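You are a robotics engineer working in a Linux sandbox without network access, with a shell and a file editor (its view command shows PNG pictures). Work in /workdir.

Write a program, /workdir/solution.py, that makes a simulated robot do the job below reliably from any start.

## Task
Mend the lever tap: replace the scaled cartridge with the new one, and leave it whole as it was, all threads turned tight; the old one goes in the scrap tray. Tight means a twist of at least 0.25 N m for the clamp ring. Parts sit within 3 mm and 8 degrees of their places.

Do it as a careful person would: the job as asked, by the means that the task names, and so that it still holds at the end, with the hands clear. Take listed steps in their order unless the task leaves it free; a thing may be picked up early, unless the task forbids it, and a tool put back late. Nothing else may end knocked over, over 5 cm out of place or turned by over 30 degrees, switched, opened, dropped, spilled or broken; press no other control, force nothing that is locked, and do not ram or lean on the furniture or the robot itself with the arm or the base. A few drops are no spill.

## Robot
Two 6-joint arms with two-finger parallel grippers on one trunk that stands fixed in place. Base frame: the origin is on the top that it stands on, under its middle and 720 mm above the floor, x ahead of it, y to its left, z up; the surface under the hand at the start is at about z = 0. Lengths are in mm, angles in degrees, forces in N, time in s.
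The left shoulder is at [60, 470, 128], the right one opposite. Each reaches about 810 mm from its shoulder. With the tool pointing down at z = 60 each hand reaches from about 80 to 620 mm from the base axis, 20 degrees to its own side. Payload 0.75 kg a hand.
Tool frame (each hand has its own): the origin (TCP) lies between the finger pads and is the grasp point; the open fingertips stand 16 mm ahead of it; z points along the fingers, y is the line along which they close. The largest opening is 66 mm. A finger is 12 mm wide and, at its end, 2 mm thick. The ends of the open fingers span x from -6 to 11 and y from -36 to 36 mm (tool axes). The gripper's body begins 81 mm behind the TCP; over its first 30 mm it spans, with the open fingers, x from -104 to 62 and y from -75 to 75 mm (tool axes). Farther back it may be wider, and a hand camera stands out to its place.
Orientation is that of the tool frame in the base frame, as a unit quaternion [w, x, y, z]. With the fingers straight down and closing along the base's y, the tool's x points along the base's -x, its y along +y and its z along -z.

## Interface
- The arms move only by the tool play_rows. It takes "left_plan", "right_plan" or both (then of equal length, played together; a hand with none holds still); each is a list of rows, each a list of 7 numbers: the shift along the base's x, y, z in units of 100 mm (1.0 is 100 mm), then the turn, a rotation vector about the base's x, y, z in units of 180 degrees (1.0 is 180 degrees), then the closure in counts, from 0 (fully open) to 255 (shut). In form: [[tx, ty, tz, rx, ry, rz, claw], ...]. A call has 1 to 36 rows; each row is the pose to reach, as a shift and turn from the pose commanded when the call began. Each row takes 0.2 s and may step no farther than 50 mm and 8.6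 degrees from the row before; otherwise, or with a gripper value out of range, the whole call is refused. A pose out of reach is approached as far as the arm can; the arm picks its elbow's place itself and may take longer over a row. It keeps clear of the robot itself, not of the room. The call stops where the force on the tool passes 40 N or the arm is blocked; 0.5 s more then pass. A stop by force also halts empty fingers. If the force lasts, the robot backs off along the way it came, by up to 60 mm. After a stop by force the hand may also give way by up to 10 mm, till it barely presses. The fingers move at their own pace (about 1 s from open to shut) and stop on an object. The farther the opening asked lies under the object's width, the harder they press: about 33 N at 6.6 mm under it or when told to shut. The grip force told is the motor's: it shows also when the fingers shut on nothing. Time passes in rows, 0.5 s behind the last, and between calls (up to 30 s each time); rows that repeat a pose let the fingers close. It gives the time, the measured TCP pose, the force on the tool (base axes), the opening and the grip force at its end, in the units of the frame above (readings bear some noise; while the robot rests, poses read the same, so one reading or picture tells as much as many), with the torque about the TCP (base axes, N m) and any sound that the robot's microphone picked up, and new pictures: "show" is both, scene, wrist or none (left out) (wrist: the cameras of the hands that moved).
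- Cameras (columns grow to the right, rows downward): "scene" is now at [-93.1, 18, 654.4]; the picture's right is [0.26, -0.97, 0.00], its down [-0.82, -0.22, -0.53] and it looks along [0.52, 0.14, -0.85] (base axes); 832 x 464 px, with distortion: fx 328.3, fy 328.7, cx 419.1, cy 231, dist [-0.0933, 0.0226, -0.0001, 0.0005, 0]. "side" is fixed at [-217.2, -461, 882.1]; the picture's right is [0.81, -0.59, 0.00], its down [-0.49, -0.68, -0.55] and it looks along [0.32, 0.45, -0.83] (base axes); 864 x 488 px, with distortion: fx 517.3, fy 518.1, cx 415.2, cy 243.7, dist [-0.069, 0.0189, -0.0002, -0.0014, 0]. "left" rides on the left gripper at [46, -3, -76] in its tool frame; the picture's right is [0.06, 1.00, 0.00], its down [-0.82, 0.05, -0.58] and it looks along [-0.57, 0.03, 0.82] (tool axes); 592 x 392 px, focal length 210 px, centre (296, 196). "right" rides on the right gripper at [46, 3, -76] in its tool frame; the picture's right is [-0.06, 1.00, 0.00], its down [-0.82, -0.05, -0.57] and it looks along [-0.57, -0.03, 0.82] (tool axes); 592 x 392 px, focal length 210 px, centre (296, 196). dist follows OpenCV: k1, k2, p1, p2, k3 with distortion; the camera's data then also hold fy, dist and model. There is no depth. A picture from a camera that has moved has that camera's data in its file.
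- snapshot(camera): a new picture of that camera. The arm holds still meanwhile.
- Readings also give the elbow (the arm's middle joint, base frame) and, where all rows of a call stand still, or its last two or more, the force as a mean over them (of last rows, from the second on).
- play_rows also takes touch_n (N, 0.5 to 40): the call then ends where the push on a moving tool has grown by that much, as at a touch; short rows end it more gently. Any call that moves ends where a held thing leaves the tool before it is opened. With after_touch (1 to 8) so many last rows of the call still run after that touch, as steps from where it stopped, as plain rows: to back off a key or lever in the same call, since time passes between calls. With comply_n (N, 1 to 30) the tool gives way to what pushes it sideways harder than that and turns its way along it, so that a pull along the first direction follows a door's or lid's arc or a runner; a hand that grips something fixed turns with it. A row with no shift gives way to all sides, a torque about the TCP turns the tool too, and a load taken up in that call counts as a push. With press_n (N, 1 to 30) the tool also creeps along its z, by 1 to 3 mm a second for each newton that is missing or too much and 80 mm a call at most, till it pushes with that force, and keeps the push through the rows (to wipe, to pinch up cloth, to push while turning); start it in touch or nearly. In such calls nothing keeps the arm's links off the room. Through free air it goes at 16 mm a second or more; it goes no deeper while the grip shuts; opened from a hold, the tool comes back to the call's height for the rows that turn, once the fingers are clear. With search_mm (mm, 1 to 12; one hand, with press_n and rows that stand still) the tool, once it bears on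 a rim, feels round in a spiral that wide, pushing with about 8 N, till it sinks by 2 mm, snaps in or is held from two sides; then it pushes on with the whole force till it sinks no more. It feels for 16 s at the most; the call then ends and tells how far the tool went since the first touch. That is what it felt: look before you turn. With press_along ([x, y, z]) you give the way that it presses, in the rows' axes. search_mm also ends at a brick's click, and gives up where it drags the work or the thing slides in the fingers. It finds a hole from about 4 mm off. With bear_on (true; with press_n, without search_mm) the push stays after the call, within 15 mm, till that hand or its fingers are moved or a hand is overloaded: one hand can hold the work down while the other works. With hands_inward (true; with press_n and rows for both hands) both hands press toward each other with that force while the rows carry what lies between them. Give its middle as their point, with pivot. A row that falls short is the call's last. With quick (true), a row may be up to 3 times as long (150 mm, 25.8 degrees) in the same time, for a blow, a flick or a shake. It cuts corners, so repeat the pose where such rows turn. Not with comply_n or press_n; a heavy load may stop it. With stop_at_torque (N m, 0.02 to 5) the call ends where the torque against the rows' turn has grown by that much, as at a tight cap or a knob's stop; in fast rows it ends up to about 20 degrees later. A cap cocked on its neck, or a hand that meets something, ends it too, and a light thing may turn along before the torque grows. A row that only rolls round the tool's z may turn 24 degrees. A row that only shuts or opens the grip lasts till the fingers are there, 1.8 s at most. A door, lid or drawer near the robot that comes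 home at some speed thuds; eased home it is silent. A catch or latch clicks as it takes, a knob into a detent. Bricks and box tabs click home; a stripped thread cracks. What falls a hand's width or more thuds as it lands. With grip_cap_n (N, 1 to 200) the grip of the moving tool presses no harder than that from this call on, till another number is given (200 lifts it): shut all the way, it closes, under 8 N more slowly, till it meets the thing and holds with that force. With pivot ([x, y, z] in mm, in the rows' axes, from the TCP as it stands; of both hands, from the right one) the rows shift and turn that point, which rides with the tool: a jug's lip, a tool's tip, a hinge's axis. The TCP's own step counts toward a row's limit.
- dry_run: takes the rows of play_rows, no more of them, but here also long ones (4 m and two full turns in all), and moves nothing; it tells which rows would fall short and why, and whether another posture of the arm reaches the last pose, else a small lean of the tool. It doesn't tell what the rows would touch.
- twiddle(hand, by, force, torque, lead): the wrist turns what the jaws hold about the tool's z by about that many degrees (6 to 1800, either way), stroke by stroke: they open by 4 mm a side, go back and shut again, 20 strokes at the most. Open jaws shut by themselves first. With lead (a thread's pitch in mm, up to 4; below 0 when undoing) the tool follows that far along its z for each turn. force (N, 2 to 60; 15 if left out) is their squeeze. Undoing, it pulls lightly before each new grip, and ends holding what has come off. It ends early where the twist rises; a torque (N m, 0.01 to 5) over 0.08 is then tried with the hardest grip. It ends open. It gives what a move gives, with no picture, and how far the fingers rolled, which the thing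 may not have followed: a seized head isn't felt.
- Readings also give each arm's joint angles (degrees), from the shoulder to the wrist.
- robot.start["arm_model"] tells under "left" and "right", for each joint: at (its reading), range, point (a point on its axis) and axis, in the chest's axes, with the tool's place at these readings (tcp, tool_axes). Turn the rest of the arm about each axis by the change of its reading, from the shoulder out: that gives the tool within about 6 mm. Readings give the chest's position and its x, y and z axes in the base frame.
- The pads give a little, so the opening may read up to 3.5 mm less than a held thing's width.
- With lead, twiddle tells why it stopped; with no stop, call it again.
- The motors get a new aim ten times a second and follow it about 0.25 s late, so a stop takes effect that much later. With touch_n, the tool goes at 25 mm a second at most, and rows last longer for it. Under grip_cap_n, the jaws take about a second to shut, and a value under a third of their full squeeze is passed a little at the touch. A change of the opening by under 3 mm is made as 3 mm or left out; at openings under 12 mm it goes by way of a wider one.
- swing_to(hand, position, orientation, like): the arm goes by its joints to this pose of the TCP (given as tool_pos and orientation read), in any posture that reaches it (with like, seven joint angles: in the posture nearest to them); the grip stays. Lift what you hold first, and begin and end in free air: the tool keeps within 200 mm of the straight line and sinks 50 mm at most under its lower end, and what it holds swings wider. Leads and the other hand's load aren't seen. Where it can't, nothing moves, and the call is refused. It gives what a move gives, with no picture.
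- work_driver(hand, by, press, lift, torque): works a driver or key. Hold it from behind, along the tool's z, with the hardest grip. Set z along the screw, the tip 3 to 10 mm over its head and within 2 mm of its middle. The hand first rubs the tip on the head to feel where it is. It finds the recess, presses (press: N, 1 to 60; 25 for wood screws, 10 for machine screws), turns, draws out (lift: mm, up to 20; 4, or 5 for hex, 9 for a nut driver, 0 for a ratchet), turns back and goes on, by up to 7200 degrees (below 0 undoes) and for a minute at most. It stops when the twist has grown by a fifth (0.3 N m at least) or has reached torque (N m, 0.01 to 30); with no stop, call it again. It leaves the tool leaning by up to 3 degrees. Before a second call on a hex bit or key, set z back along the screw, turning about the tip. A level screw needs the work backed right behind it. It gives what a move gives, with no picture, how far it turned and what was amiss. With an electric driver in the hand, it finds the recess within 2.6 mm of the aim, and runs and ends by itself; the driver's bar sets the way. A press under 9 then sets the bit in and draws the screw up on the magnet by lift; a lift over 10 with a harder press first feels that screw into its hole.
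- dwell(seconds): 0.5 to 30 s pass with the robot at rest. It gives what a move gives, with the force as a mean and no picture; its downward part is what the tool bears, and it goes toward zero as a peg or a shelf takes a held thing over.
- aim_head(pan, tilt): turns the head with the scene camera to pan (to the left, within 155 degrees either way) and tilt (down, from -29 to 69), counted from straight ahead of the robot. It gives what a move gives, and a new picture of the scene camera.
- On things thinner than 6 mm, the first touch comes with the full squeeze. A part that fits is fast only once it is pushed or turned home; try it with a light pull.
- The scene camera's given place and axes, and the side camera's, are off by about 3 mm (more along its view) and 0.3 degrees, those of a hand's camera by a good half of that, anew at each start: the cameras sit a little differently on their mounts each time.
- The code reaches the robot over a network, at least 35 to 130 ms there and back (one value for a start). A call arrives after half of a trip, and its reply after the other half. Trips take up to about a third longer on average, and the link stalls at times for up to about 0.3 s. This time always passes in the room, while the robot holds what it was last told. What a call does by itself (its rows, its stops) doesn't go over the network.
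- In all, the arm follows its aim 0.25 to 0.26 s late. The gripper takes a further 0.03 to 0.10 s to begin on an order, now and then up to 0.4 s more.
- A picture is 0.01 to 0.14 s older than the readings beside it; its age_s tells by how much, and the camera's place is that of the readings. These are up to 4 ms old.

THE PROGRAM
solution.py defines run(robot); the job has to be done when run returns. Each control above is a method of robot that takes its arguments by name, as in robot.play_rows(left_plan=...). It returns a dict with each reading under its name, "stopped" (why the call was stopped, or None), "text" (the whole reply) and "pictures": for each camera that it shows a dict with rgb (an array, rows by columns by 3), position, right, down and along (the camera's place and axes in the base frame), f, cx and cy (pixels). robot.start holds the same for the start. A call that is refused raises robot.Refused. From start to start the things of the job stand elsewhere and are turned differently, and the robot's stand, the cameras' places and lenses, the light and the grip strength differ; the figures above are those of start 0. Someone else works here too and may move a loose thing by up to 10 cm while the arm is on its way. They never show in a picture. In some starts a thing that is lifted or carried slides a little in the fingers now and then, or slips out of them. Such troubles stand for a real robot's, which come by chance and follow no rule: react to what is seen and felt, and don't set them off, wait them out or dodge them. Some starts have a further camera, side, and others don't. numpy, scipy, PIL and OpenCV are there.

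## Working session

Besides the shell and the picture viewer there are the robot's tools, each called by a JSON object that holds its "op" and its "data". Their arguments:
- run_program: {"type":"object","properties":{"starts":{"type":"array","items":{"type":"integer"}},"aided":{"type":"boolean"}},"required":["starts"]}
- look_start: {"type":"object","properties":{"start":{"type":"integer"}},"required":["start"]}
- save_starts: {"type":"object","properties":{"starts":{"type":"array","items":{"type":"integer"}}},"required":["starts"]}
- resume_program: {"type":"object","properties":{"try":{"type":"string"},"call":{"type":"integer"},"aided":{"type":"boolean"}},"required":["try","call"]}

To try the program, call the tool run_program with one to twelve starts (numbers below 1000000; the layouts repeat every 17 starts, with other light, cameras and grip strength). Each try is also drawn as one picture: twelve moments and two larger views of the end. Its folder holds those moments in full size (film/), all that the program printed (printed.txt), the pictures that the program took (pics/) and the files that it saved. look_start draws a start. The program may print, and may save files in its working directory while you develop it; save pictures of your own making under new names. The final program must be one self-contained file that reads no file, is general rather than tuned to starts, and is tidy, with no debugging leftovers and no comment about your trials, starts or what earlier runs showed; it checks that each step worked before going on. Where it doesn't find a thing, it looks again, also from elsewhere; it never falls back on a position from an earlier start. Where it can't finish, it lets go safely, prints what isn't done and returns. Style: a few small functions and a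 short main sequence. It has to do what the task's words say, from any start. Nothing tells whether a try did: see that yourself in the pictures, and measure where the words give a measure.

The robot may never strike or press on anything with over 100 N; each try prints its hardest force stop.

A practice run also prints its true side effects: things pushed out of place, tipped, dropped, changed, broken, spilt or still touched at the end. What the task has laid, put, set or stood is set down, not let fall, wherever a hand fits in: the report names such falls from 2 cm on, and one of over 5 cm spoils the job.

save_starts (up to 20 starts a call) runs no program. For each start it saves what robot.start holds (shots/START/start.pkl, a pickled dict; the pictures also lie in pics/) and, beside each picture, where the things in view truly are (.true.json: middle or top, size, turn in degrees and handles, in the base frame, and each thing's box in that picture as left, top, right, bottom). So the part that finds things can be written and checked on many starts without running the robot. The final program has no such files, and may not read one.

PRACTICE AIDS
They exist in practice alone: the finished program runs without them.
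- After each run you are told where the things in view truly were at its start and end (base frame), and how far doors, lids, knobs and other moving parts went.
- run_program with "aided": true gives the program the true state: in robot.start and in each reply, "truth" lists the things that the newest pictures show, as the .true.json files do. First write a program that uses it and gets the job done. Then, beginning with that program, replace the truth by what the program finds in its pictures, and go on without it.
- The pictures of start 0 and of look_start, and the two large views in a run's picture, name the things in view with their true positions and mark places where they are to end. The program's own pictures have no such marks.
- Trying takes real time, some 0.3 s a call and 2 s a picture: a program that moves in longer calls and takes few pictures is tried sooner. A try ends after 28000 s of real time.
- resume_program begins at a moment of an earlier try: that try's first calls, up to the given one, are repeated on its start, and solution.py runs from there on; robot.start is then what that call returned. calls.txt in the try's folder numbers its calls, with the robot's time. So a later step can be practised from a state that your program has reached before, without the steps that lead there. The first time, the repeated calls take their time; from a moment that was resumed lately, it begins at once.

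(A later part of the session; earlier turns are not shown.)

View /workdir/tmp/a.png

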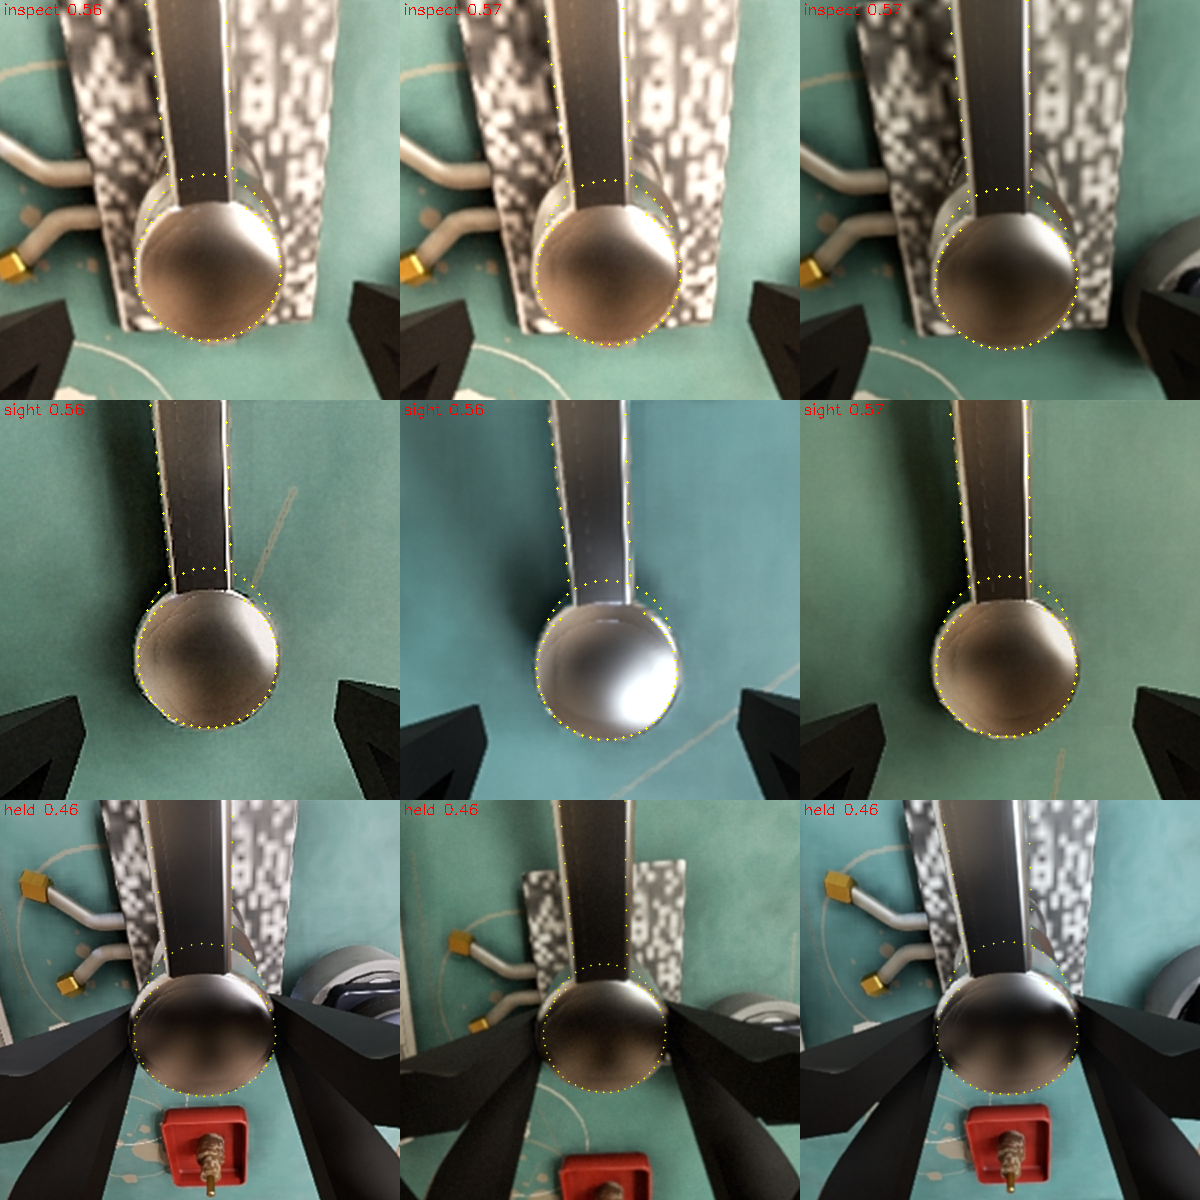

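```bash
cd /workdir; ls; cat build.py; wc -l core.py parts.py arm.py job.py; for f in core parts arm job; do cmp $f.py old/${f}_v4e.py; done
```

```text
__pycache__
arm.py
build.py
core.py
dev.py
devhooks.py
job.py
lib0.py
old
parts.py
pics
runs
shots
solution.py
start0
tmp
tools
import sys,re
final='final' in sys.argv
s=''.join(re.sub(r'^from \w+ import \*\n','\n',open(f'/workdir/{f}.py').read()) for f in ('core','parts','arm','job'))
if final: s=''.join(l for l in s.splitlines(True) if '# DEV' not in l)
else: s=open('/workdir/devhooks.py').read()+s+''.join('\n'+open(f).read() for f in sys.argv[1:])
open('/workdir/solution.py','w').write(s)
  298 core.py
  204 parts.py
  221 arm.py
  932 job.py
 1655 total
```

```bash
cd /workdir; cat core.py
```

```text
"""Mend the lever tap: take it apart, scrap the scaled cartridge, fit the new one and put it together again.

The head's camera finds the things on the table. Each hand then learns its true pose from pictures
of the tap, and finds every part by laying the part's outline on the edges in its own pictures.
Every step checks its result, and begins anew from what it sees if something went wrong.
The main sequence is run(), at the end.
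"""
from contextlib import suppress
from dataclasses import dataclass, replace
from itertools import product
from typing import Callable

import cv2
import numpy as np
from scipy.ndimage import gaussian_filter1d
from scipy.spatial.transform import Rotation

ORIGIN = np.zeros(3)
UP = np.array([0.0, 0.0, 1.0])
DOWN = np.diag([-1.0, 1.0, -1.0])


class Trouble(Exception):
    """A step of the job did not work."""


class Lost(Trouble):
    """A part is not to be found where the hand can take it."""


# ---------------------------------------------------------------- geometry

def turn(rotvec):
    return Rotation.from_rotvec(rotvec, degrees=True).as_matrix()


def rotvec(matrix):
    return Rotation.from_matrix(matrix).as_rotvec(degrees=True)


def upright(yaw, lean=0.0):
    """The tool's axes with the fingers down, turned by yaw and leant about their closing line."""
    return turn(yaw * UP) @ DOWN @ turn([0, lean, 0])


def yaw_of(axes):
    return np.degrees(np.arctan2(-axes[0, 1], axes[1, 1]))


def lean_of(axes):
    return np.degrees(np.arctan2(axes[2, 0], -axes[2, 2]))


def tilt_of(axes):
    return np.degrees(np.arccos(np.clip(axes[2, 2], -1, 1)))


def wrap(angle, period=360.0):
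    return (angle + period / 2) % period - period / 2


def heading(angle):
    angle = np.radians(angle)
    return np.stack([np.cos(angle), np.sin(angle), 0 * angle], -1)


def apart(a, b):
    """The level distance between two places."""
    return np.hypot(*np.moveaxis(np.subtract(a, b)[..., :2], -1, 0))


def grid(xs, ys, z=0.0):
    return np.stack(np.meshgrid(xs, ys, [z], indexing="ij"), -1)[:, :, 0].astype(float)


class Pose:
    """A place and its axes (columns)."""

    def __init__(self, at, axes=np.eye(3)):
        self.at, self.axes = np.array(at, float), np.array(axes, float)

    def __matmul__(self, other):
        if isinstance(other, Pose):
            return Pose(self @ other.at, self.axes @ other.axes)
        return np.asarray(other, float) @ self.axes.T + self.at

    def inverse(self):
        return Pose(-self.axes.T @ self.at, self.axes.T)

    def moved(self, step):
        """Shifted by step[:3] and turned about its own place by step[3:]."""
        return Pose(self.at + step[:3], turn(step[3:]) @ self.axes if len(step) > 3 else self.axes)

    def turned(self, yaw):
        return self.moved(np.r_[0, 0, 0, yaw * UP])

    def level(self, z):
        return Pose([*self.at[:2], z], self.axes)

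    def to(self, other):
        return np.r_[other.at - self.at, rotvec(other.axes @ self.axes.T)]


class Chain:
    """Kinematics of one arm's six moving joints."""
    MOVING = [0, 1, 3, 4, 5, 6]

    def __init__(self, model, chest):
        self.home, self.limits, axes, points = (
            np.array(model[key], float)[self.MOVING] for key in ("at", "range", "axis", "point"))
        self.axes = axes / np.linalg.norm(axes, axis=1, keepdims=True)
        self.points = points + chest
        self.tool = Pose(np.add(model["tcp"], chest), turn(rotvec(np.transpose(model["tool_axes"]))))

    def forward(self, joints):
        """The tool's pose and its Jacobian (mm and degrees per degree)."""
        link, axes, points = Pose([0, 0, 0]), [], []
        for axis, point, bend in zip(self.axes, self.points, turn(self.axes * (joints - self.home)[:, None])):
            axes.append(link.axes @ axis)
            points.append(link @ point)
            link = link @ Pose(point - bend @ point, bend)
        tool = link @ self.tool
        return tool, np.c_[np.radians(np.cross(axes, tool.at - points)), axes].T

    def solve(self, goal, joints):
        """The joint angles for a pose, from a guess nearby; None if there are none."""
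        for _ in range(40):
            tool, jacobian = self.forward(joints)
            miss = tool.to(goal)
            if np.abs(miss).max() < 0.01:
                return joints
            step = np.linalg.lstsq(jacobian, miss, rcond=1e-4)[0]
            joints = joints + step / max(1.0, np.abs(step).max() / 25)
        return None


# ---------------------------------------------------------------- pictures

class View:
    """A picture with its lens and the pose of its camera."""

    def __init__(self, picture):
        self.rgb = np.asarray(picture["rgb"], np.float32)
        axes = np.transpose([picture["right"], picture["down"], picture["along"]])
        self.pose = Pose(picture["position"], turn(rotvec(axes)))
        self.focal = np.array([picture["f"], picture.get("fy", picture["f"])])
        self.centre = np.array([picture["cx"], picture["cy"]]) - 0.5
        self.dist = np.array(picture.get("dist", np.zeros(5)), float)
        smooth = cv2.GaussianBlur(self.rgb, (0, 0), 0.7)
        self.slopes = [np.gradient(smooth, axis=axis) for axis in (1, 0)]

    def project(self, points, pose=None):
        local = (pose or self.pose).inverse() @ points
        x, y = (local[..., k] / np.maximum(local[..., 2], 1.0) for k in (0, 1))
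        if self.dist.any():
            (k1, k2, p1, p2, k3), r2 = self.dist, x * x + y * y
            radial = 1 + r2 * (k1 + r2 * (k2 + r2 * k3))
            x, y = (x * radial + 2 * p1 * x * y + p2 * (r2 + 2 * x * x),
                    y * radial + 2 * p2 * x * y + p1 * (r2 + 2 * y * y))
        return np.stack([x * self.focal[0] + self.centre[0], y * self.focal[1] + self.centre[1]], -1)

    def colours(self, pixels):
        """The colours at a 2-D array of pixel places; black outside the picture."""
        return cv2.remap(self.rgb, pixels.astype(np.float32), None, cv2.INTER_CUBIC)

    def inside(self, pixels, margin=2):
        return ((pixels > margin) & (pixels < np.array(self.rgb.shape[1::-1]) - 1 - margin)).all(-1)


# A cue says how the colour changes across an edge, going outward: weights of
# red, green and blue, scaled so that 1 is a faint edge. ANY takes every change.
ONTO_TABLE = np.array([-1.0, 1.0, 0.0]) / 4
OFF_DARK = np.array([1.0, 1.0, 1.0]) / 20
OFF_RED = np.array([-1.0, 1.0, 0.0]) / 12
ANY = None
STEP = 0.25


def normals_of(pixels):
    along = np.gradient(pixels, axis=0)
    return along[:, ::-1] * [-1, 1] / (np.linalg.norm(along, axis=1, keepdims=True) + 1e-9)


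def strength_of(slope, cue):
    return np.sqrt(slope ** 2 @ np.ones(3)) / 12 if cue is None else np.maximum(slope @ cue, 0)


def likeness(view, outline, place, shifts=np.zeros((1, 3))):
    """How well the picture's edges run along an outline, up to 1, for each shift of its place."""
    scores = []
    for edge, cue in outline:
        nx, ny = normals_of(view.project(place @ edge)).T[..., None]
        spots = view.project(place @ edge + shifts[:, None]).astype(np.float32)
        gx, gy = (cv2.remap(slope, spots, None, cv2.INTER_LINEAR) for slope in view.slopes)
        across, along = strength_of(gx * nx + gy * ny, cue) ** 2, strength_of(gx * ny - gy * nx, cue) ** 2
        scores.append((across - along) / (across + along + 0.3))
    return np.hstack(scores).mean(1)


def best_of(found):
    return max(found, key=lambda entry: entry[0], default=(0.0, None))


def best_first(found):
    return sorted(found, key=lambda entry: -entry[0])


def scan(view, edges, guesses, span, step):
    """For each guess, the best level shift within span mm, as (likeness, pose); the best first."""
    offsets, found = grid(*[np.arange(-span, span + 0.1, step)] * 2).reshape(-1, 3), []
    for guess in guesses:
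        if view.inside(view.project(guess.at), -20):
            scores = likeness(view, edges(guess.inverse() @ view.pose.at), guess, offsets)
            found.append((scores.max(), guess.moved(offsets[scores.argmax()])))
    return best_first(found)


def measure(model, x, spread, reach):
    """Edge strengths across a model's outlines, and how each parameter shifts those."""
    strokes, across, strength = model(x), np.arange(-reach, reach + STEP / 2, STEP), []
    normals = [normals_of(pixels) for _, pixels, _ in strokes]
    for (view, pixels, cue), normal in zip(strokes, normals):
        colours = view.colours(pixels[:, None] + across[:, None] * normal[:, None])
        slope = gaussian_filter1d(colours, 0.6 / STEP, axis=1, order=1) / STEP
        strength.append(strength_of(slope, cue) * view.inside(pixels)[:, None])
    flat = lambda found: np.vstack([pixels for _, pixels, _ in found])
    shifts = [((flat(model(x + 0.01 * step)) - flat(strokes)) * np.vstack(normals)).sum(1) * 100
              for step in np.diag(spread)]
    return np.vstack(strength), np.transpose(shifts)


def best_guess(strength, shifts, reach):
    """The parameters (in spreads) that lay the outlines on most edges, by a narrowing search."""
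    random = np.random.default_rng(0)
    rows = np.arange(len(strength))
    soft = strength ** 2 / (1 + strength ** 2)
    guesses, width = np.zeros((1, shifts.shape[1])), 1.0
    sway = np.sqrt((shifts ** 2).sum(1).mean())
    for _ in range(7):
        blurred = gaussian_filter1d(soft, max(0.5, 0.2 * width * sway) / STEP, axis=1, mode="constant")
        guesses = np.repeat(guesses, 1500 // len(guesses), axis=0)
        guesses = guesses + width * random.normal(size=guesses.shape)
        places = np.clip((guesses @ shifts.T + reach) / STEP + 0.5, 0, soft.shape[1] - 1).astype(int)
        score = blurred[rows, places].mean(1) * np.exp(-0.01 * (guesses ** 2).sum(1))
        guesses, width = guesses[np.argsort(-score)[:15]], width * 0.55
    return guesses[0]


def best_step(strength, shifts, x, window):
    """The step from the parameters x (in spreads) that lays the outlines on the edges within a window."""
    across, rows, step = np.arange(-5.0, 5.1, STEP), np.arange(len(strength)), np.zeros(len(x))
    peaks = np.zeros_like(strength)
    peaks[:, 1:-1] = (strength[:, 1:-1] >= strength[:, :-2]) & (strength[:, 1:-1] > strength[:, 2:])
    peaks *= strength ** 2 / (1 + strength ** 2)
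    for _ in range(8):
        near = peaks * np.exp(-0.5 * ((across - (shifts @ step)[:, None]) / window) ** 2)
        pick = np.clip(near.argmax(1), 1, len(across) - 2)
        low, top, high = (strength[rows, pick + k] for k in (-1, 0, 1))
        found = across[pick] + STEP * np.clip(0.5 * (high - low) / (2 * top - low - high + 1e-9), -1, 1)
        miss = found - shifts @ step
        weight = near[rows, pick] / (1 + (miss / (0.5 * window)) ** 2) / 0.6 ** 2
        step = np.linalg.solve(shifts.T * weight @ shifts + np.eye(len(x)), shifts.T * weight @ found - x)
    return step


def fit(model, spread, reach=0.0):
    """The parameters that lay a model's outlines on the edges in its pictures.

    model(x) lists strokes (view, pixels, cue), each running anticlockwise round its thing;
    x is near zero, within about spread. With a reach (pixels) a wide search comes first.
    """
    spread = np.array(spread, float)
    x = np.zeros(len(spread))
    if reach:
        x = best_guess(*measure(model, x, spread, reach), reach)
    for window in (2.0, 1.0):
        x = x + best_step(*measure(model, x * spread, spread, 5.0), x, window)
    return x * spread


def locate(views, edges, guess, spread, frame=None):
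    """The pose near guess whose edges lie on those in the pictures, as (likeness, pose).

    spread bounds the shifts along and the turns about the axes of frame (or of guess).
    """
    outlines = [(view, edges(guess.inverse() @ view.pose.at)) for view in views]
    frame = frame or guess
    local = frame.inverse() @ guess

    def placed(x):
        return frame @ Pose(x[:3], turn(x[3:])) @ local

    def strokes(x):
        pose = placed(x)
        return [(view, view.project(pose @ edge), cue) for view, outline in outlines for edge, cue in outline]

    poses = [placed(fit(strokes, spread, reach)) for reach in (0.0, 22.0)]
    return best_of((np.mean([likeness(*outline, pose) for outline in outlines]), pose) for pose in poses)
```

```bash
cd /workdir; cat parts.py
```

```text
from core import *

# ---------------------------------------------------------------- shapes (mm)

RIM = 103.0
STEM_TOP = 141.0
PLATE_TOP = 19.5
TRAY_FLOOR = 4.0


def line(a, b, count):
    return np.linspace(a, b, count)


def arc(radius, height, start=0.0, end=360.0, count=40):
    """Points on a level circle, anticlockwise seen from above."""
    return radius * heading(start + (np.arange(count) + 0.5) * (end - start) / count) + height * UP


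def facing(eye, radius, height, half, count=24):
    """The part of a level circle that is nearest to the eye, or with half below 0 farthest."""
    middle = np.degrees(np.arctan2(eye[1], eye[0])) + (180 if half < 0 else 0)
    return arc(radius, height, middle - abs(half), middle + abs(half), count)


def box_edges(eye, x, y, top, cue):
    """The outline of a box on the table: the foot of each side that faces the eye, else its top."""
    corners, edges = np.array([[x, -y, top], [x, y, top], [-x, y, top], [-x, -y, top]], float), []
    for a, b in zip(corners, np.roll(corners, -1, axis=0)):
        faces_eye = np.cross(b - a, UP) @ (eye - a) > 0
        edges.append((line(0.94 * a + 0.06 * b, 0.06 * a + 0.94 * b, 24) * [1, 1, not faces_eye], cue))
    return edges


def plate_edges(eye):
    return box_edges(eye, 60, 80, PLATE_TOP, ONTO_TABLE)


def tap_edges(eye):
    spout = [line([12, -170, 84], [12, -85, 66], 16), line([-12, -85, 66], [-12, -170, 84], 16)]
    return plate_edges(eye) + [(edge, ANY) for edge in spout]


def tray_edges(eye):
    return box_edges(eye, 50, 65, 27, OFF_RED)


def leaflet_edges(eye):
    corners = np.array([[65, 210, 132], [0, 210, 0], [0, -210, 0], [65, -210, 132]], float)
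    return [(line(0.97 * a + 0.03 * b, 0.03 * a + 0.97 * b, 20), ONTO_TABLE) for a, b in zip(corners, corners[1:])]


def rim_edges(eye):
    return [(arc(24.25, RIM), ANY), (arc(19.9, RIM), ANY)]


def neck_edges(eye):
    return [(facing(eye, 12, 51.2, 150, 30), ANY), (facing(eye, 12, 28.3, 60, 10), ANY),
            (facing(eye, 4.3, 73.8, -70, 10), ANY)]


def cartridge_edges(eye):
    return neck_edges(eye) + [(facing(eye, 17.5, 28.3, 80), ANY), (facing(eye, 17.5, 0, 70), ANY)]


def hexagon_edges(eye):
    corners = arc(20.78, 19.3, -30, 390, 7)
    return [(arc(12.3, 19.3), ANY)] + [(line(0.9 * a + 0.1 * b, 0.1 * a + 0.9 * b, 8), ANY)
                                       for a, b in zip(corners, corners[1:])]


def ring_edges(eye):
    return hexagon_edges(eye) + [(facing(eye, 19.7, 0, 60, 16), ANY)]


def dome_edges(eye):
    return [(arc(20.8, 19), ANY), (arc(12.5, 19, count=30), ANY), (facing(eye, 24.25, 13.4, 70, 16), ANY),
            (facing(eye, 24.25, 0, 60, 16), ANY)]


def handle_edges(eye):
    return [(arc(19.4, 24.5, -60, 240), ANY), (facing(eye, 21, 0, 70, 16), ANY),
            (line([7.6, -80, 28.2], [7.6, -25, 24], 16), ANY), (line([-7.6, -25, 24], [-7.6, -80, 28.2], 16), ANY)]


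def lever_edges(eye):
    """The long edges of the handle's lever that show."""
    return [(line([x, -94, tip], [x, -26, root], 18), ANY)
            for x in (7.6, -7.6) for tip, root in ((31, 23.8), (27.8, 17.3))
            if (eye[2] > 24) == (root > 20) or np.sign(x) * eye[0] > 0.6 * np.linalg.norm(eye)]


def turned_edges(eye, profile):
    """The rims and sides of a turned body, as far as the eye sees them. Its profile lists (radius, height)."""
    section = cv2.fillPoly(np.zeros((360, 120), np.uint8), [np.int32(4 * np.array(profile) + [0, 8])], 1)
    section, seen = cv2.erode(section, np.ones((5, 5))), []
    strokes = [arc(r, z, count=int(12 + 1.2 * r)) for r, z in profile if r]
    for (r, z), (next_r, next_z) in zip(profile, profile[1:]):
        if r == next_r and r < apart(eye, ORIGIN):
            sides = np.arctan2(eye[1], eye[0]) + np.array([1, -1]) * np.arccos(r / apart(eye, ORIGIN))
            strokes += [line(at + z * UP, at + next_z * UP, int(abs(z - next_z) / 2.5) + 2)[1:-1]
                        for at in r * heading(np.degrees(sides))]
    for stroke in strokes:
        ways = (eye - stroke) / np.linalg.norm(eye - stroke, axis=1, keepdims=True)
        rays = stroke[:, None] + np.arange(1, 60, 0.7)[:, None] * ways[:, None]
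        hidden = section[np.int32(4 * rays[..., 2] + 8).clip(0, 359), np.int32(4 * apart(rays, ORIGIN)).clip(0, 119)]
        runs = [run[k > 0:] for k, run in enumerate(np.split(stroke, np.flatnonzero(hidden.any(1))))]
        seen += [(run, ANY) for run in runs if len(run) > 2]
    return seen


PADS = np.array([4.0, 0.0, 10.0])   # the middle of the fingertips' pads, in tool axes


@dataclass
class Hold:
    """A way to hold a part."""
    tool: Pose                  # the tool's pose in the part's frame
    width: float                # the opening
    rough: bool = False         # whether it serves only to carry the part as it lies


@dataclass(eq=False)
class Part:
    """A part of the tap. Its frame lies at its foot, with the tap's axes when it is fitted."""
    name: str
    profile: list               # its section, as (radius, height)
    top_edges: Callable         # its edges as seen from above
    fitted_edges: Callable      # those of them that show when it is in the tap
    seat: float                 # the height of its foot in the tap
    entry: float                # the height of its foot where it first meets what guides it
    tips: float                 # the height of the fingertips over its foot when it is held
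    width: float                # the opening when it is held
    waists: tuple = (9.5, 5.5)  # the heights at which a leaning hand holds it, from above and from below
    ahead: float = PADS[0]      # where its axis lies between the pads, along the tool's x
    period: int = 0             # the turn after which it looks the same; 0 if it is round
    lever: float = 0.0          # how far its lever stands out, along -y
    press_width: float = 0.0    # the opening at which the fingertips bear on its top
    pose: Pose = None           # where it was last seen on the table
    on_tap: bool = True         # whether it may be on the tap
    upset: bool = False         # whether it may lie otherwise than upright

    def __post_init__(self):
        self.radius, self.top = np.max(self.profile, axis=0)
        self.hull = np.vstack([arc(r, z, count=24) for r, z in self.profile])
        self.spine = np.array([[0, 0, 10], [0, -self.lever, self.top - 10]])
        self.middle = np.array([0, -0.38 * self.lever, self.top / 2])
        if self.lever:
            self.hull = np.vstack([self.hull, *(grid([-7.6, 7.6], [-self.lever], z)[:, 0] for z in (27.8, 31))])
        self.height = self.hull[:, 2].max()

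    def edges(self, eye):
        if eye[2] > self.top + 0.4 * apart(eye, ORIGIN):
            return self.top_edges(eye)
        if self.lever and eye[2] < -apart(eye, ORIGIN):
            return [(arc(self.radius, 0), ANY)] + lever_edges(eye)
        return turned_edges(eye, self.profile) + (lever_edges(eye) if self.lever else [])

    def stances(self):
        """For each way in which it may rest or lean, its poses round the origin in steps of yaw."""
        for roll in [0] if not self.upset else range(-150, 181, 30) if self.lever else range(0, 181, 45):
            axes, period = turn([0, roll, 0]), 360 if roll % 180 else self.period
            if self.lever and abs(roll) > 45:
                hub, tip = map(min, np.split(self.hull @ axes[2], [-4]))
                axes = turn([np.degrees((tip - hub) / self.lever), 0, 0]) @ axes
            at = np.r_[axes[:2] @ self.middle, (self.hull @ axes[2]).min()]
            yield [Pose(ORIGIN).turned(yaw) @ Pose(-at, axes) for yaw in range(0, period or 1, 3 if self.lever else 10)]

    def grasp(self, at, yaw, lean=0.0):
        """The tool's pose for holding the part where it stands upright."""
        axes = upright(yaw, lean)
        if abs(lean) > 15:
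            return Pose(at + self.waists[int(abs(lean) > 110)] * UP - axes @ PADS, axes)
        return Pose(at + (self.tips + 6) * UP - axes @ [self.ahead, 0, PADS[2]], axes)

    def holds(self):
        """The ways to hold it. The hand leans away from a lever, passes beside it, or takes it."""
        for spin, lean in product(range(0, 360, 10), [0, *range(20, 181, 10), *range(-180, -19, 10)]):
            across = np.sin(np.radians(spin))
            if self.lever:
                fits = abs(across) > 0.7 and lean * across > -21 or spin % 180 == 0 and lean in (-110, -120)
            else:
                fits = lean or spin % (self.period or 10) == 0
            if fits:
                yield Hold(self.grasp(ORIGIN, spin, lean), self.width, not -145 < lean < 135 + 10 * (self.lever > 0))
        for out, roll, spin, lean in product((42, 60) if self.lever else (), range(4), (90, -90), range(-40, 41, 20)):
            axes = turn([0, 90 * roll, 0]) @ upright(spin, lean)
            yield Hold(Pose([0, -out, 18.2 + 0.095 * out] - axes @ [4, 0, 12], axes), 5 if roll % 2 else 15, True)

    def spread(self, shift, rise=1.5, tilt=0.01):
        return [shift, shift, rise, tilt, tilt, 4 if self.period or self.upset else 0.01]


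def tap_parts():
    hub = [(0, 26.5), (20.8, 23), (20.8, 0), (6.4, 0), (0, 6)]
    dome = [(12.5, 19), (20.8, 19), (24.25, 13.4), (24.25, 0), (22.4, 0), (22.4, 11)]
    ring = [(12.3, 19.3), (19.5, 19.3), (19.5, 0), (12.3, 0)]
    cartridge = [(0, 74), (4.3, 74), (4.3, 51.2), (12, 51.2), (12, 28.3), (17.5, 28.3), (17.5, 0), (0, 0)]
    old = Part("old cartridge", cartridge, cartridge_edges, neck_edges, 67, RIM, 39, 22.5, waists=(44, 44))
    return (Part("handle", hub, handle_edges, handle_edges, 123, STEM_TOP, 2.0, 40.5, period=360, lever=94,
                 press_width=13),
            Part("dome cover", dome, dome_edges, dome_edges, RIM, 115.5, 2.5, 47.5, press_width=29),
            Part("clamp ring", ring, ring_edges, hexagon_edges, 96, 118.5, 9.8, 35.4, period=60, ahead=0.0),
            old, replace(old, name="new cartridge", on_tap=False))
```

```bash
cd /workdir; cat arm.py
```

```text
from parts import *

# ---------------------------------------------------------------- the robot

FULL_OPENING = 66.0
# Degrees that each joint lags: by friction, by the arm's weight, and by the hand's lopsided weight.
DEAD_BAND = np.array([0.12, 0.5, 0.25, 0.07, 0.07, 0.2])
SAG = np.array([0.0, -0.8, -0.5, 0.0, 0.0, 0.0])
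DROOP = np.array([0.0, 0.04, 0.05, 0.3, 0.3, 0.0])
# How far the joints keep from their ends, and from a straight elbow or wrist.
MARGINS = np.array([[3, 3, 14, 75, 120, 4], [-3, -3, -3, -75, -4, -4]])


def claw_for(opening):
    return 255 * (1 - min(opening / FULL_OPENING, 1))


class Rig:
    """The robot, its newest reply and the sounds that it has heard."""

    def __init__(self, robot):
        self.robot, self.reply, self.sounds = robot, robot.start, ""

    def ask(self, control, **arguments):
        try:
            return getattr(self.robot, control)(**arguments)
        except self.robot.Refused as refusal:
            raise Trouble(f"the robot refused: {refusal}") from None

    def call(self, control, **arguments):
        self.reply = self.ask(control, **arguments)
        self.sounds += "".join(text for text in self.reply["text"].splitlines() if text.startswith("heard"))
        return self.reply

    def look(self, camera):
        return View(self.ask("snapshot", camera=camera)["pictures"][camera])


class Arm:
    """One arm. Its poses are true ones, as far as its calibration knows them."""

    def __init__(self, rig, side, lean):
        self.rig, self.side = rig, side
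        self.chain = Chain(rig.reply["arm_model"][side], np.array(rig.reply["chest position"]))
        self.shoulder = self.chain.points[0]
        self.easy_yaw = -90.0 * np.sign(self.shoulder[1])
        self.lean = lean                # how it leans at the tap, to reach that far
        self.home = Pose([240, 0.85 * self.shoulder[1], 280], upright(self.easy_yaw))
        self.home_joints = self.chain.solve(self.home, self.read_joints())
        self.offsets = np.zeros(6)      # the true joint angles less the read ones
        self.mount = np.zeros(3)        # the true place of the camera less the stated one, in tool axes
        self.slack = np.zeros(6)        # where each joint stands in its dead band, -1 to 1
        self.claw = 0.0
        self.tap = None                 # the tap's pose as this arm sees it
        self.leaflet = None             # the leaflet's pose
        self.part = self.hold = None    # what it holds, and how

    @property
    def held(self):
        """The pose of the held part in the tool's frame."""
        return self.hold.tool.inverse()

    def read(self, name):
        return np.array(self.rig.reply[f"{self.side}_{name}"], float)

    def read_joints(self):
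        """The joint angles, made finer by the reading of the tool's pose."""
        angles = self.read("joint angles")[Chain.MOVING]
        axes = Rotation.from_quat(np.roll(self.read("orientation"), -1)).as_matrix()
        solved = self.chain.solve(Pose(self.read("tool_pos"), axes), angles)
        return angles if solved is None else solved

    def pose(self):
        return self.chain.forward(self.read_joints() + self.offsets)[0]

    def yaw(self, axes):
        return self.easy_yaw + wrap(yaw_of(axes) - self.easy_yaw)

    def reaches(self, pose):
        joints = self.chain.solve(pose, self.home_joints)
        low, high = self.chain.limits.T + self.offsets + MARGINS
        return joints is not None and np.all((joints > low) & (joints < high))

    def look(self):
        """A picture from the hand; its tool and pose are the true ones of hand and camera."""
        view = self.rig.look(self.side)
        view.joints, view.stated, view.opening = self.read_joints(), view.pose, float(self.read("opening"))
        view.tool, view.pose = self.camera(view, self.offsets)
        keep(self, view)  # DEV
        return view

    def camera(self, view, offsets):
        tool = self.chain.forward(view.joints + offsets)[0]
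        camera = tool @ self.chain.forward(view.joints)[0].inverse() @ view.stated
        return tool, camera.moved(tool.axes @ self.mount)

    def plan(self, steps, claw):
        steps = np.array(steps, float)
        return {f"{self.side}_plan": np.c_[steps[:, :3] / 100, steps[:, 3:] / 180, np.full(len(steps), claw)].tolist()}

    def play(self, steps, **options):
        """Play rows of shifts (mm) and turns (degrees); True if they ran to their end."""
        reply = self.rig.call("play_rows", **self.plan(steps, self.claw), **options)
        trace(self, steps, options)  # DEV
        if self.part and self.read("opening") < (2 if self.hold.rough else self.hold.width - 8):
            raise Trouble(f"the {self.release().name} slipped out of the fingers")
        return not reply["stopped"]

    def release(self):
        """Take note that the held part leaves the fingers here; gives the part."""
        part, self.part = self.part, None
        part.on_tap, part.upset = apart(self.pose() @ self.held.at, self.tap.at) < 45, True
        return part

    def command(self, joints, slack):
        """The pose that has to be commanded for the joints to truly stand so."""
        tool, jacobian = self.chain.forward(joints)
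        droop = np.cross(tool.axes[:, 0], UP) @ jacobian[3:] * DROOP
        return self.chain.forward(joints - self.offsets + slack * DEAD_BAND + SAG + droop)[0]

    def steps(self, path):
        """The steps to command for a path of poses, and the joints' slack after them."""
        joints, slack, steps = self.read_joints() + self.offsets, self.slack, []
        start = self.command(joints, slack)
        for pose in path:
            ahead = self.chain.solve(pose, joints)
            if ahead is None:
                raise Trouble(f"the {self.side} hand cannot reach {pose.at.round()}")
            slack, joints = np.clip(slack + (ahead - joints) / 0.08, -1, 1), ahead
            steps.append(start.to(self.command(joints, slack)))
        return steps, slack

    def can_follow(self, path):
        """Whether the arm gets through a path with open fingers, without meeting the robot or its limits."""
        here = self.pose().at
        if not all(self.reaches(pose) for pose in path if apart(pose.at, here) > 1):
            return False
        return "fall short" not in self.rig.ask("dry_run", **self.plan(self.steps(path)[0], 0))["text"]

    def follow(self, path, **options):
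        """Pass through poses, one a row. A push that the hand now exerts stays."""
        steps, self.slack = self.steps(path)
        return self.play(steps + steps[-1:], **options)

    def move(self, *goals, pace=25.0, swing=6.5, **options):
        """Go straight from pose to pose, by at most pace mm and swing degrees a row."""
        path, start = [], self.pose()
        for goal in goals:
            step = start.to(goal)
            count = int(max(np.linalg.norm(step[:3]) / pace, np.linalg.norm(step[3:]) / swing)) + 1
            path += [start.moved(step * k / count) for k in range(1, count + 1)]
            start = goal
        return all(self.follow(path[first:first + 35], **options) for first in range(0, len(path), 35))

    def rise(self, height, pace=2.0):
        return self.move(self.pose().moved(height * UP), pace=pace)

    def settle(self, goal, within, pace=8.0):
        """Go to a pose in free air and correct till the hand rests within so many mm of it."""
        for attempt in range(10):
            miss = self.pose().to(goal)
            error = max(np.hypot(*miss[:2]), abs(miss[2]) / 1.5, np.linalg.norm(miss[3:]) / 1.5)
            if error < within * (1 + 0.15 * attempt) + 0.5 * max(attempt - 5, 0):
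                return
            if not self.move(goal, pace=pace) or (attempt and "out of reach" in self.rig.reply["text"]):
                break
        raise Trouble(f"the {self.side} hand did not get to {goal.at.round()}")

    def grip(self, opening):
        if self.part:
            self.release()
        before, self.claw = self.claw, claw_for(opening)
        if self.claw != before:
            self.play(np.zeros((1, 6)), grip_cap_n=200)
        return float(self.read("opening"))


# ---------------------------------------------------------------- calibration

# The corners of a fingertip as the hand's camera sees them, in tool axes (y: which side).
FINGER = np.array([[18.2, 1, -13.3], [9.0, 1, 16.0], [-1.1, 1, 16.1], [-4.7, 1, -7.0]])
JOINT_SPREAD = np.array([0.8, 0.8, 1.2, 2.2, 2.2, 1.5])


def finger_edges(opening):
    edges = []
    for side in (1, -1):
        corners = FINGER * [1, side * opening / 2, 1]
        for a, b, share in zip(corners, corners[1:], ((0.5, 0.93), (0.15, 0.85), (0.08, 0.6))):
            edges.append(line(a + share[0] * (b - a), a + share[1] * (b - a), 10)[::side])
    return edges


def fit_mount(arm, views):
    """Find the camera's true place on the hand from the fingers in its pictures."""
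    def fingers(x):
        return [(view, view.project(view.tool @ edge, view.pose.moved(view.tool.axes @ x)), OFF_DARK)
                for view in views for edge in finger_edges(view.opening)]

    arm.mount = arm.mount + fit(fingers, [1.5, 1.5, 2], 9)


def fit_joints(arm, views, top):
    """Find the joints' offsets and the tap's pose from its plate and top; gives the likeness."""
    def placed(x):
        return arm.tap.moved(np.r_[x[6:8], 0, 0, 0, x[8]])

    def strokes(x):
        cameras = [arm.camera(view, arm.offsets + x[:6])[1] for view in views]
        return [(view, view.project(placed(x) @ edge, camera), cue)
                for view, camera, outline in zip(views, cameras, outlines) for edge, cue in outline]

    spread, x = np.r_[JOINT_SPREAD, 2.5, 2.5, 0.7], np.zeros(9)
    for edges, scale, reach in (([], 1, 35), ([], 0.5, 18), (top, 0.3, 12), (top, 1, 0)):
        outlines = [plate_edges(placed(x).inverse() @ view.pose.at) + edges for view in views]
        x = x + fit(lambda y: strokes(x + y), scale * spread, reach)
    arm.offsets, arm.tap = arm.offsets + x[:6], placed(x)
    for view in views:
        view.tool, view.pose = arm.camera(view, arm.offsets)
    note('cal', arm.side, arm.mount, arm.offsets, arm.tap.at, [[round(float(likeness(v, o, arm.tap)[0]), 2) for o in (oo[:4], oo[4:]) if o] for v, oo in zip(views, outlines)])  # DEV
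    return np.mean([likeness(view, outline, arm.tap) for view, outline in zip(views, outlines)])
```

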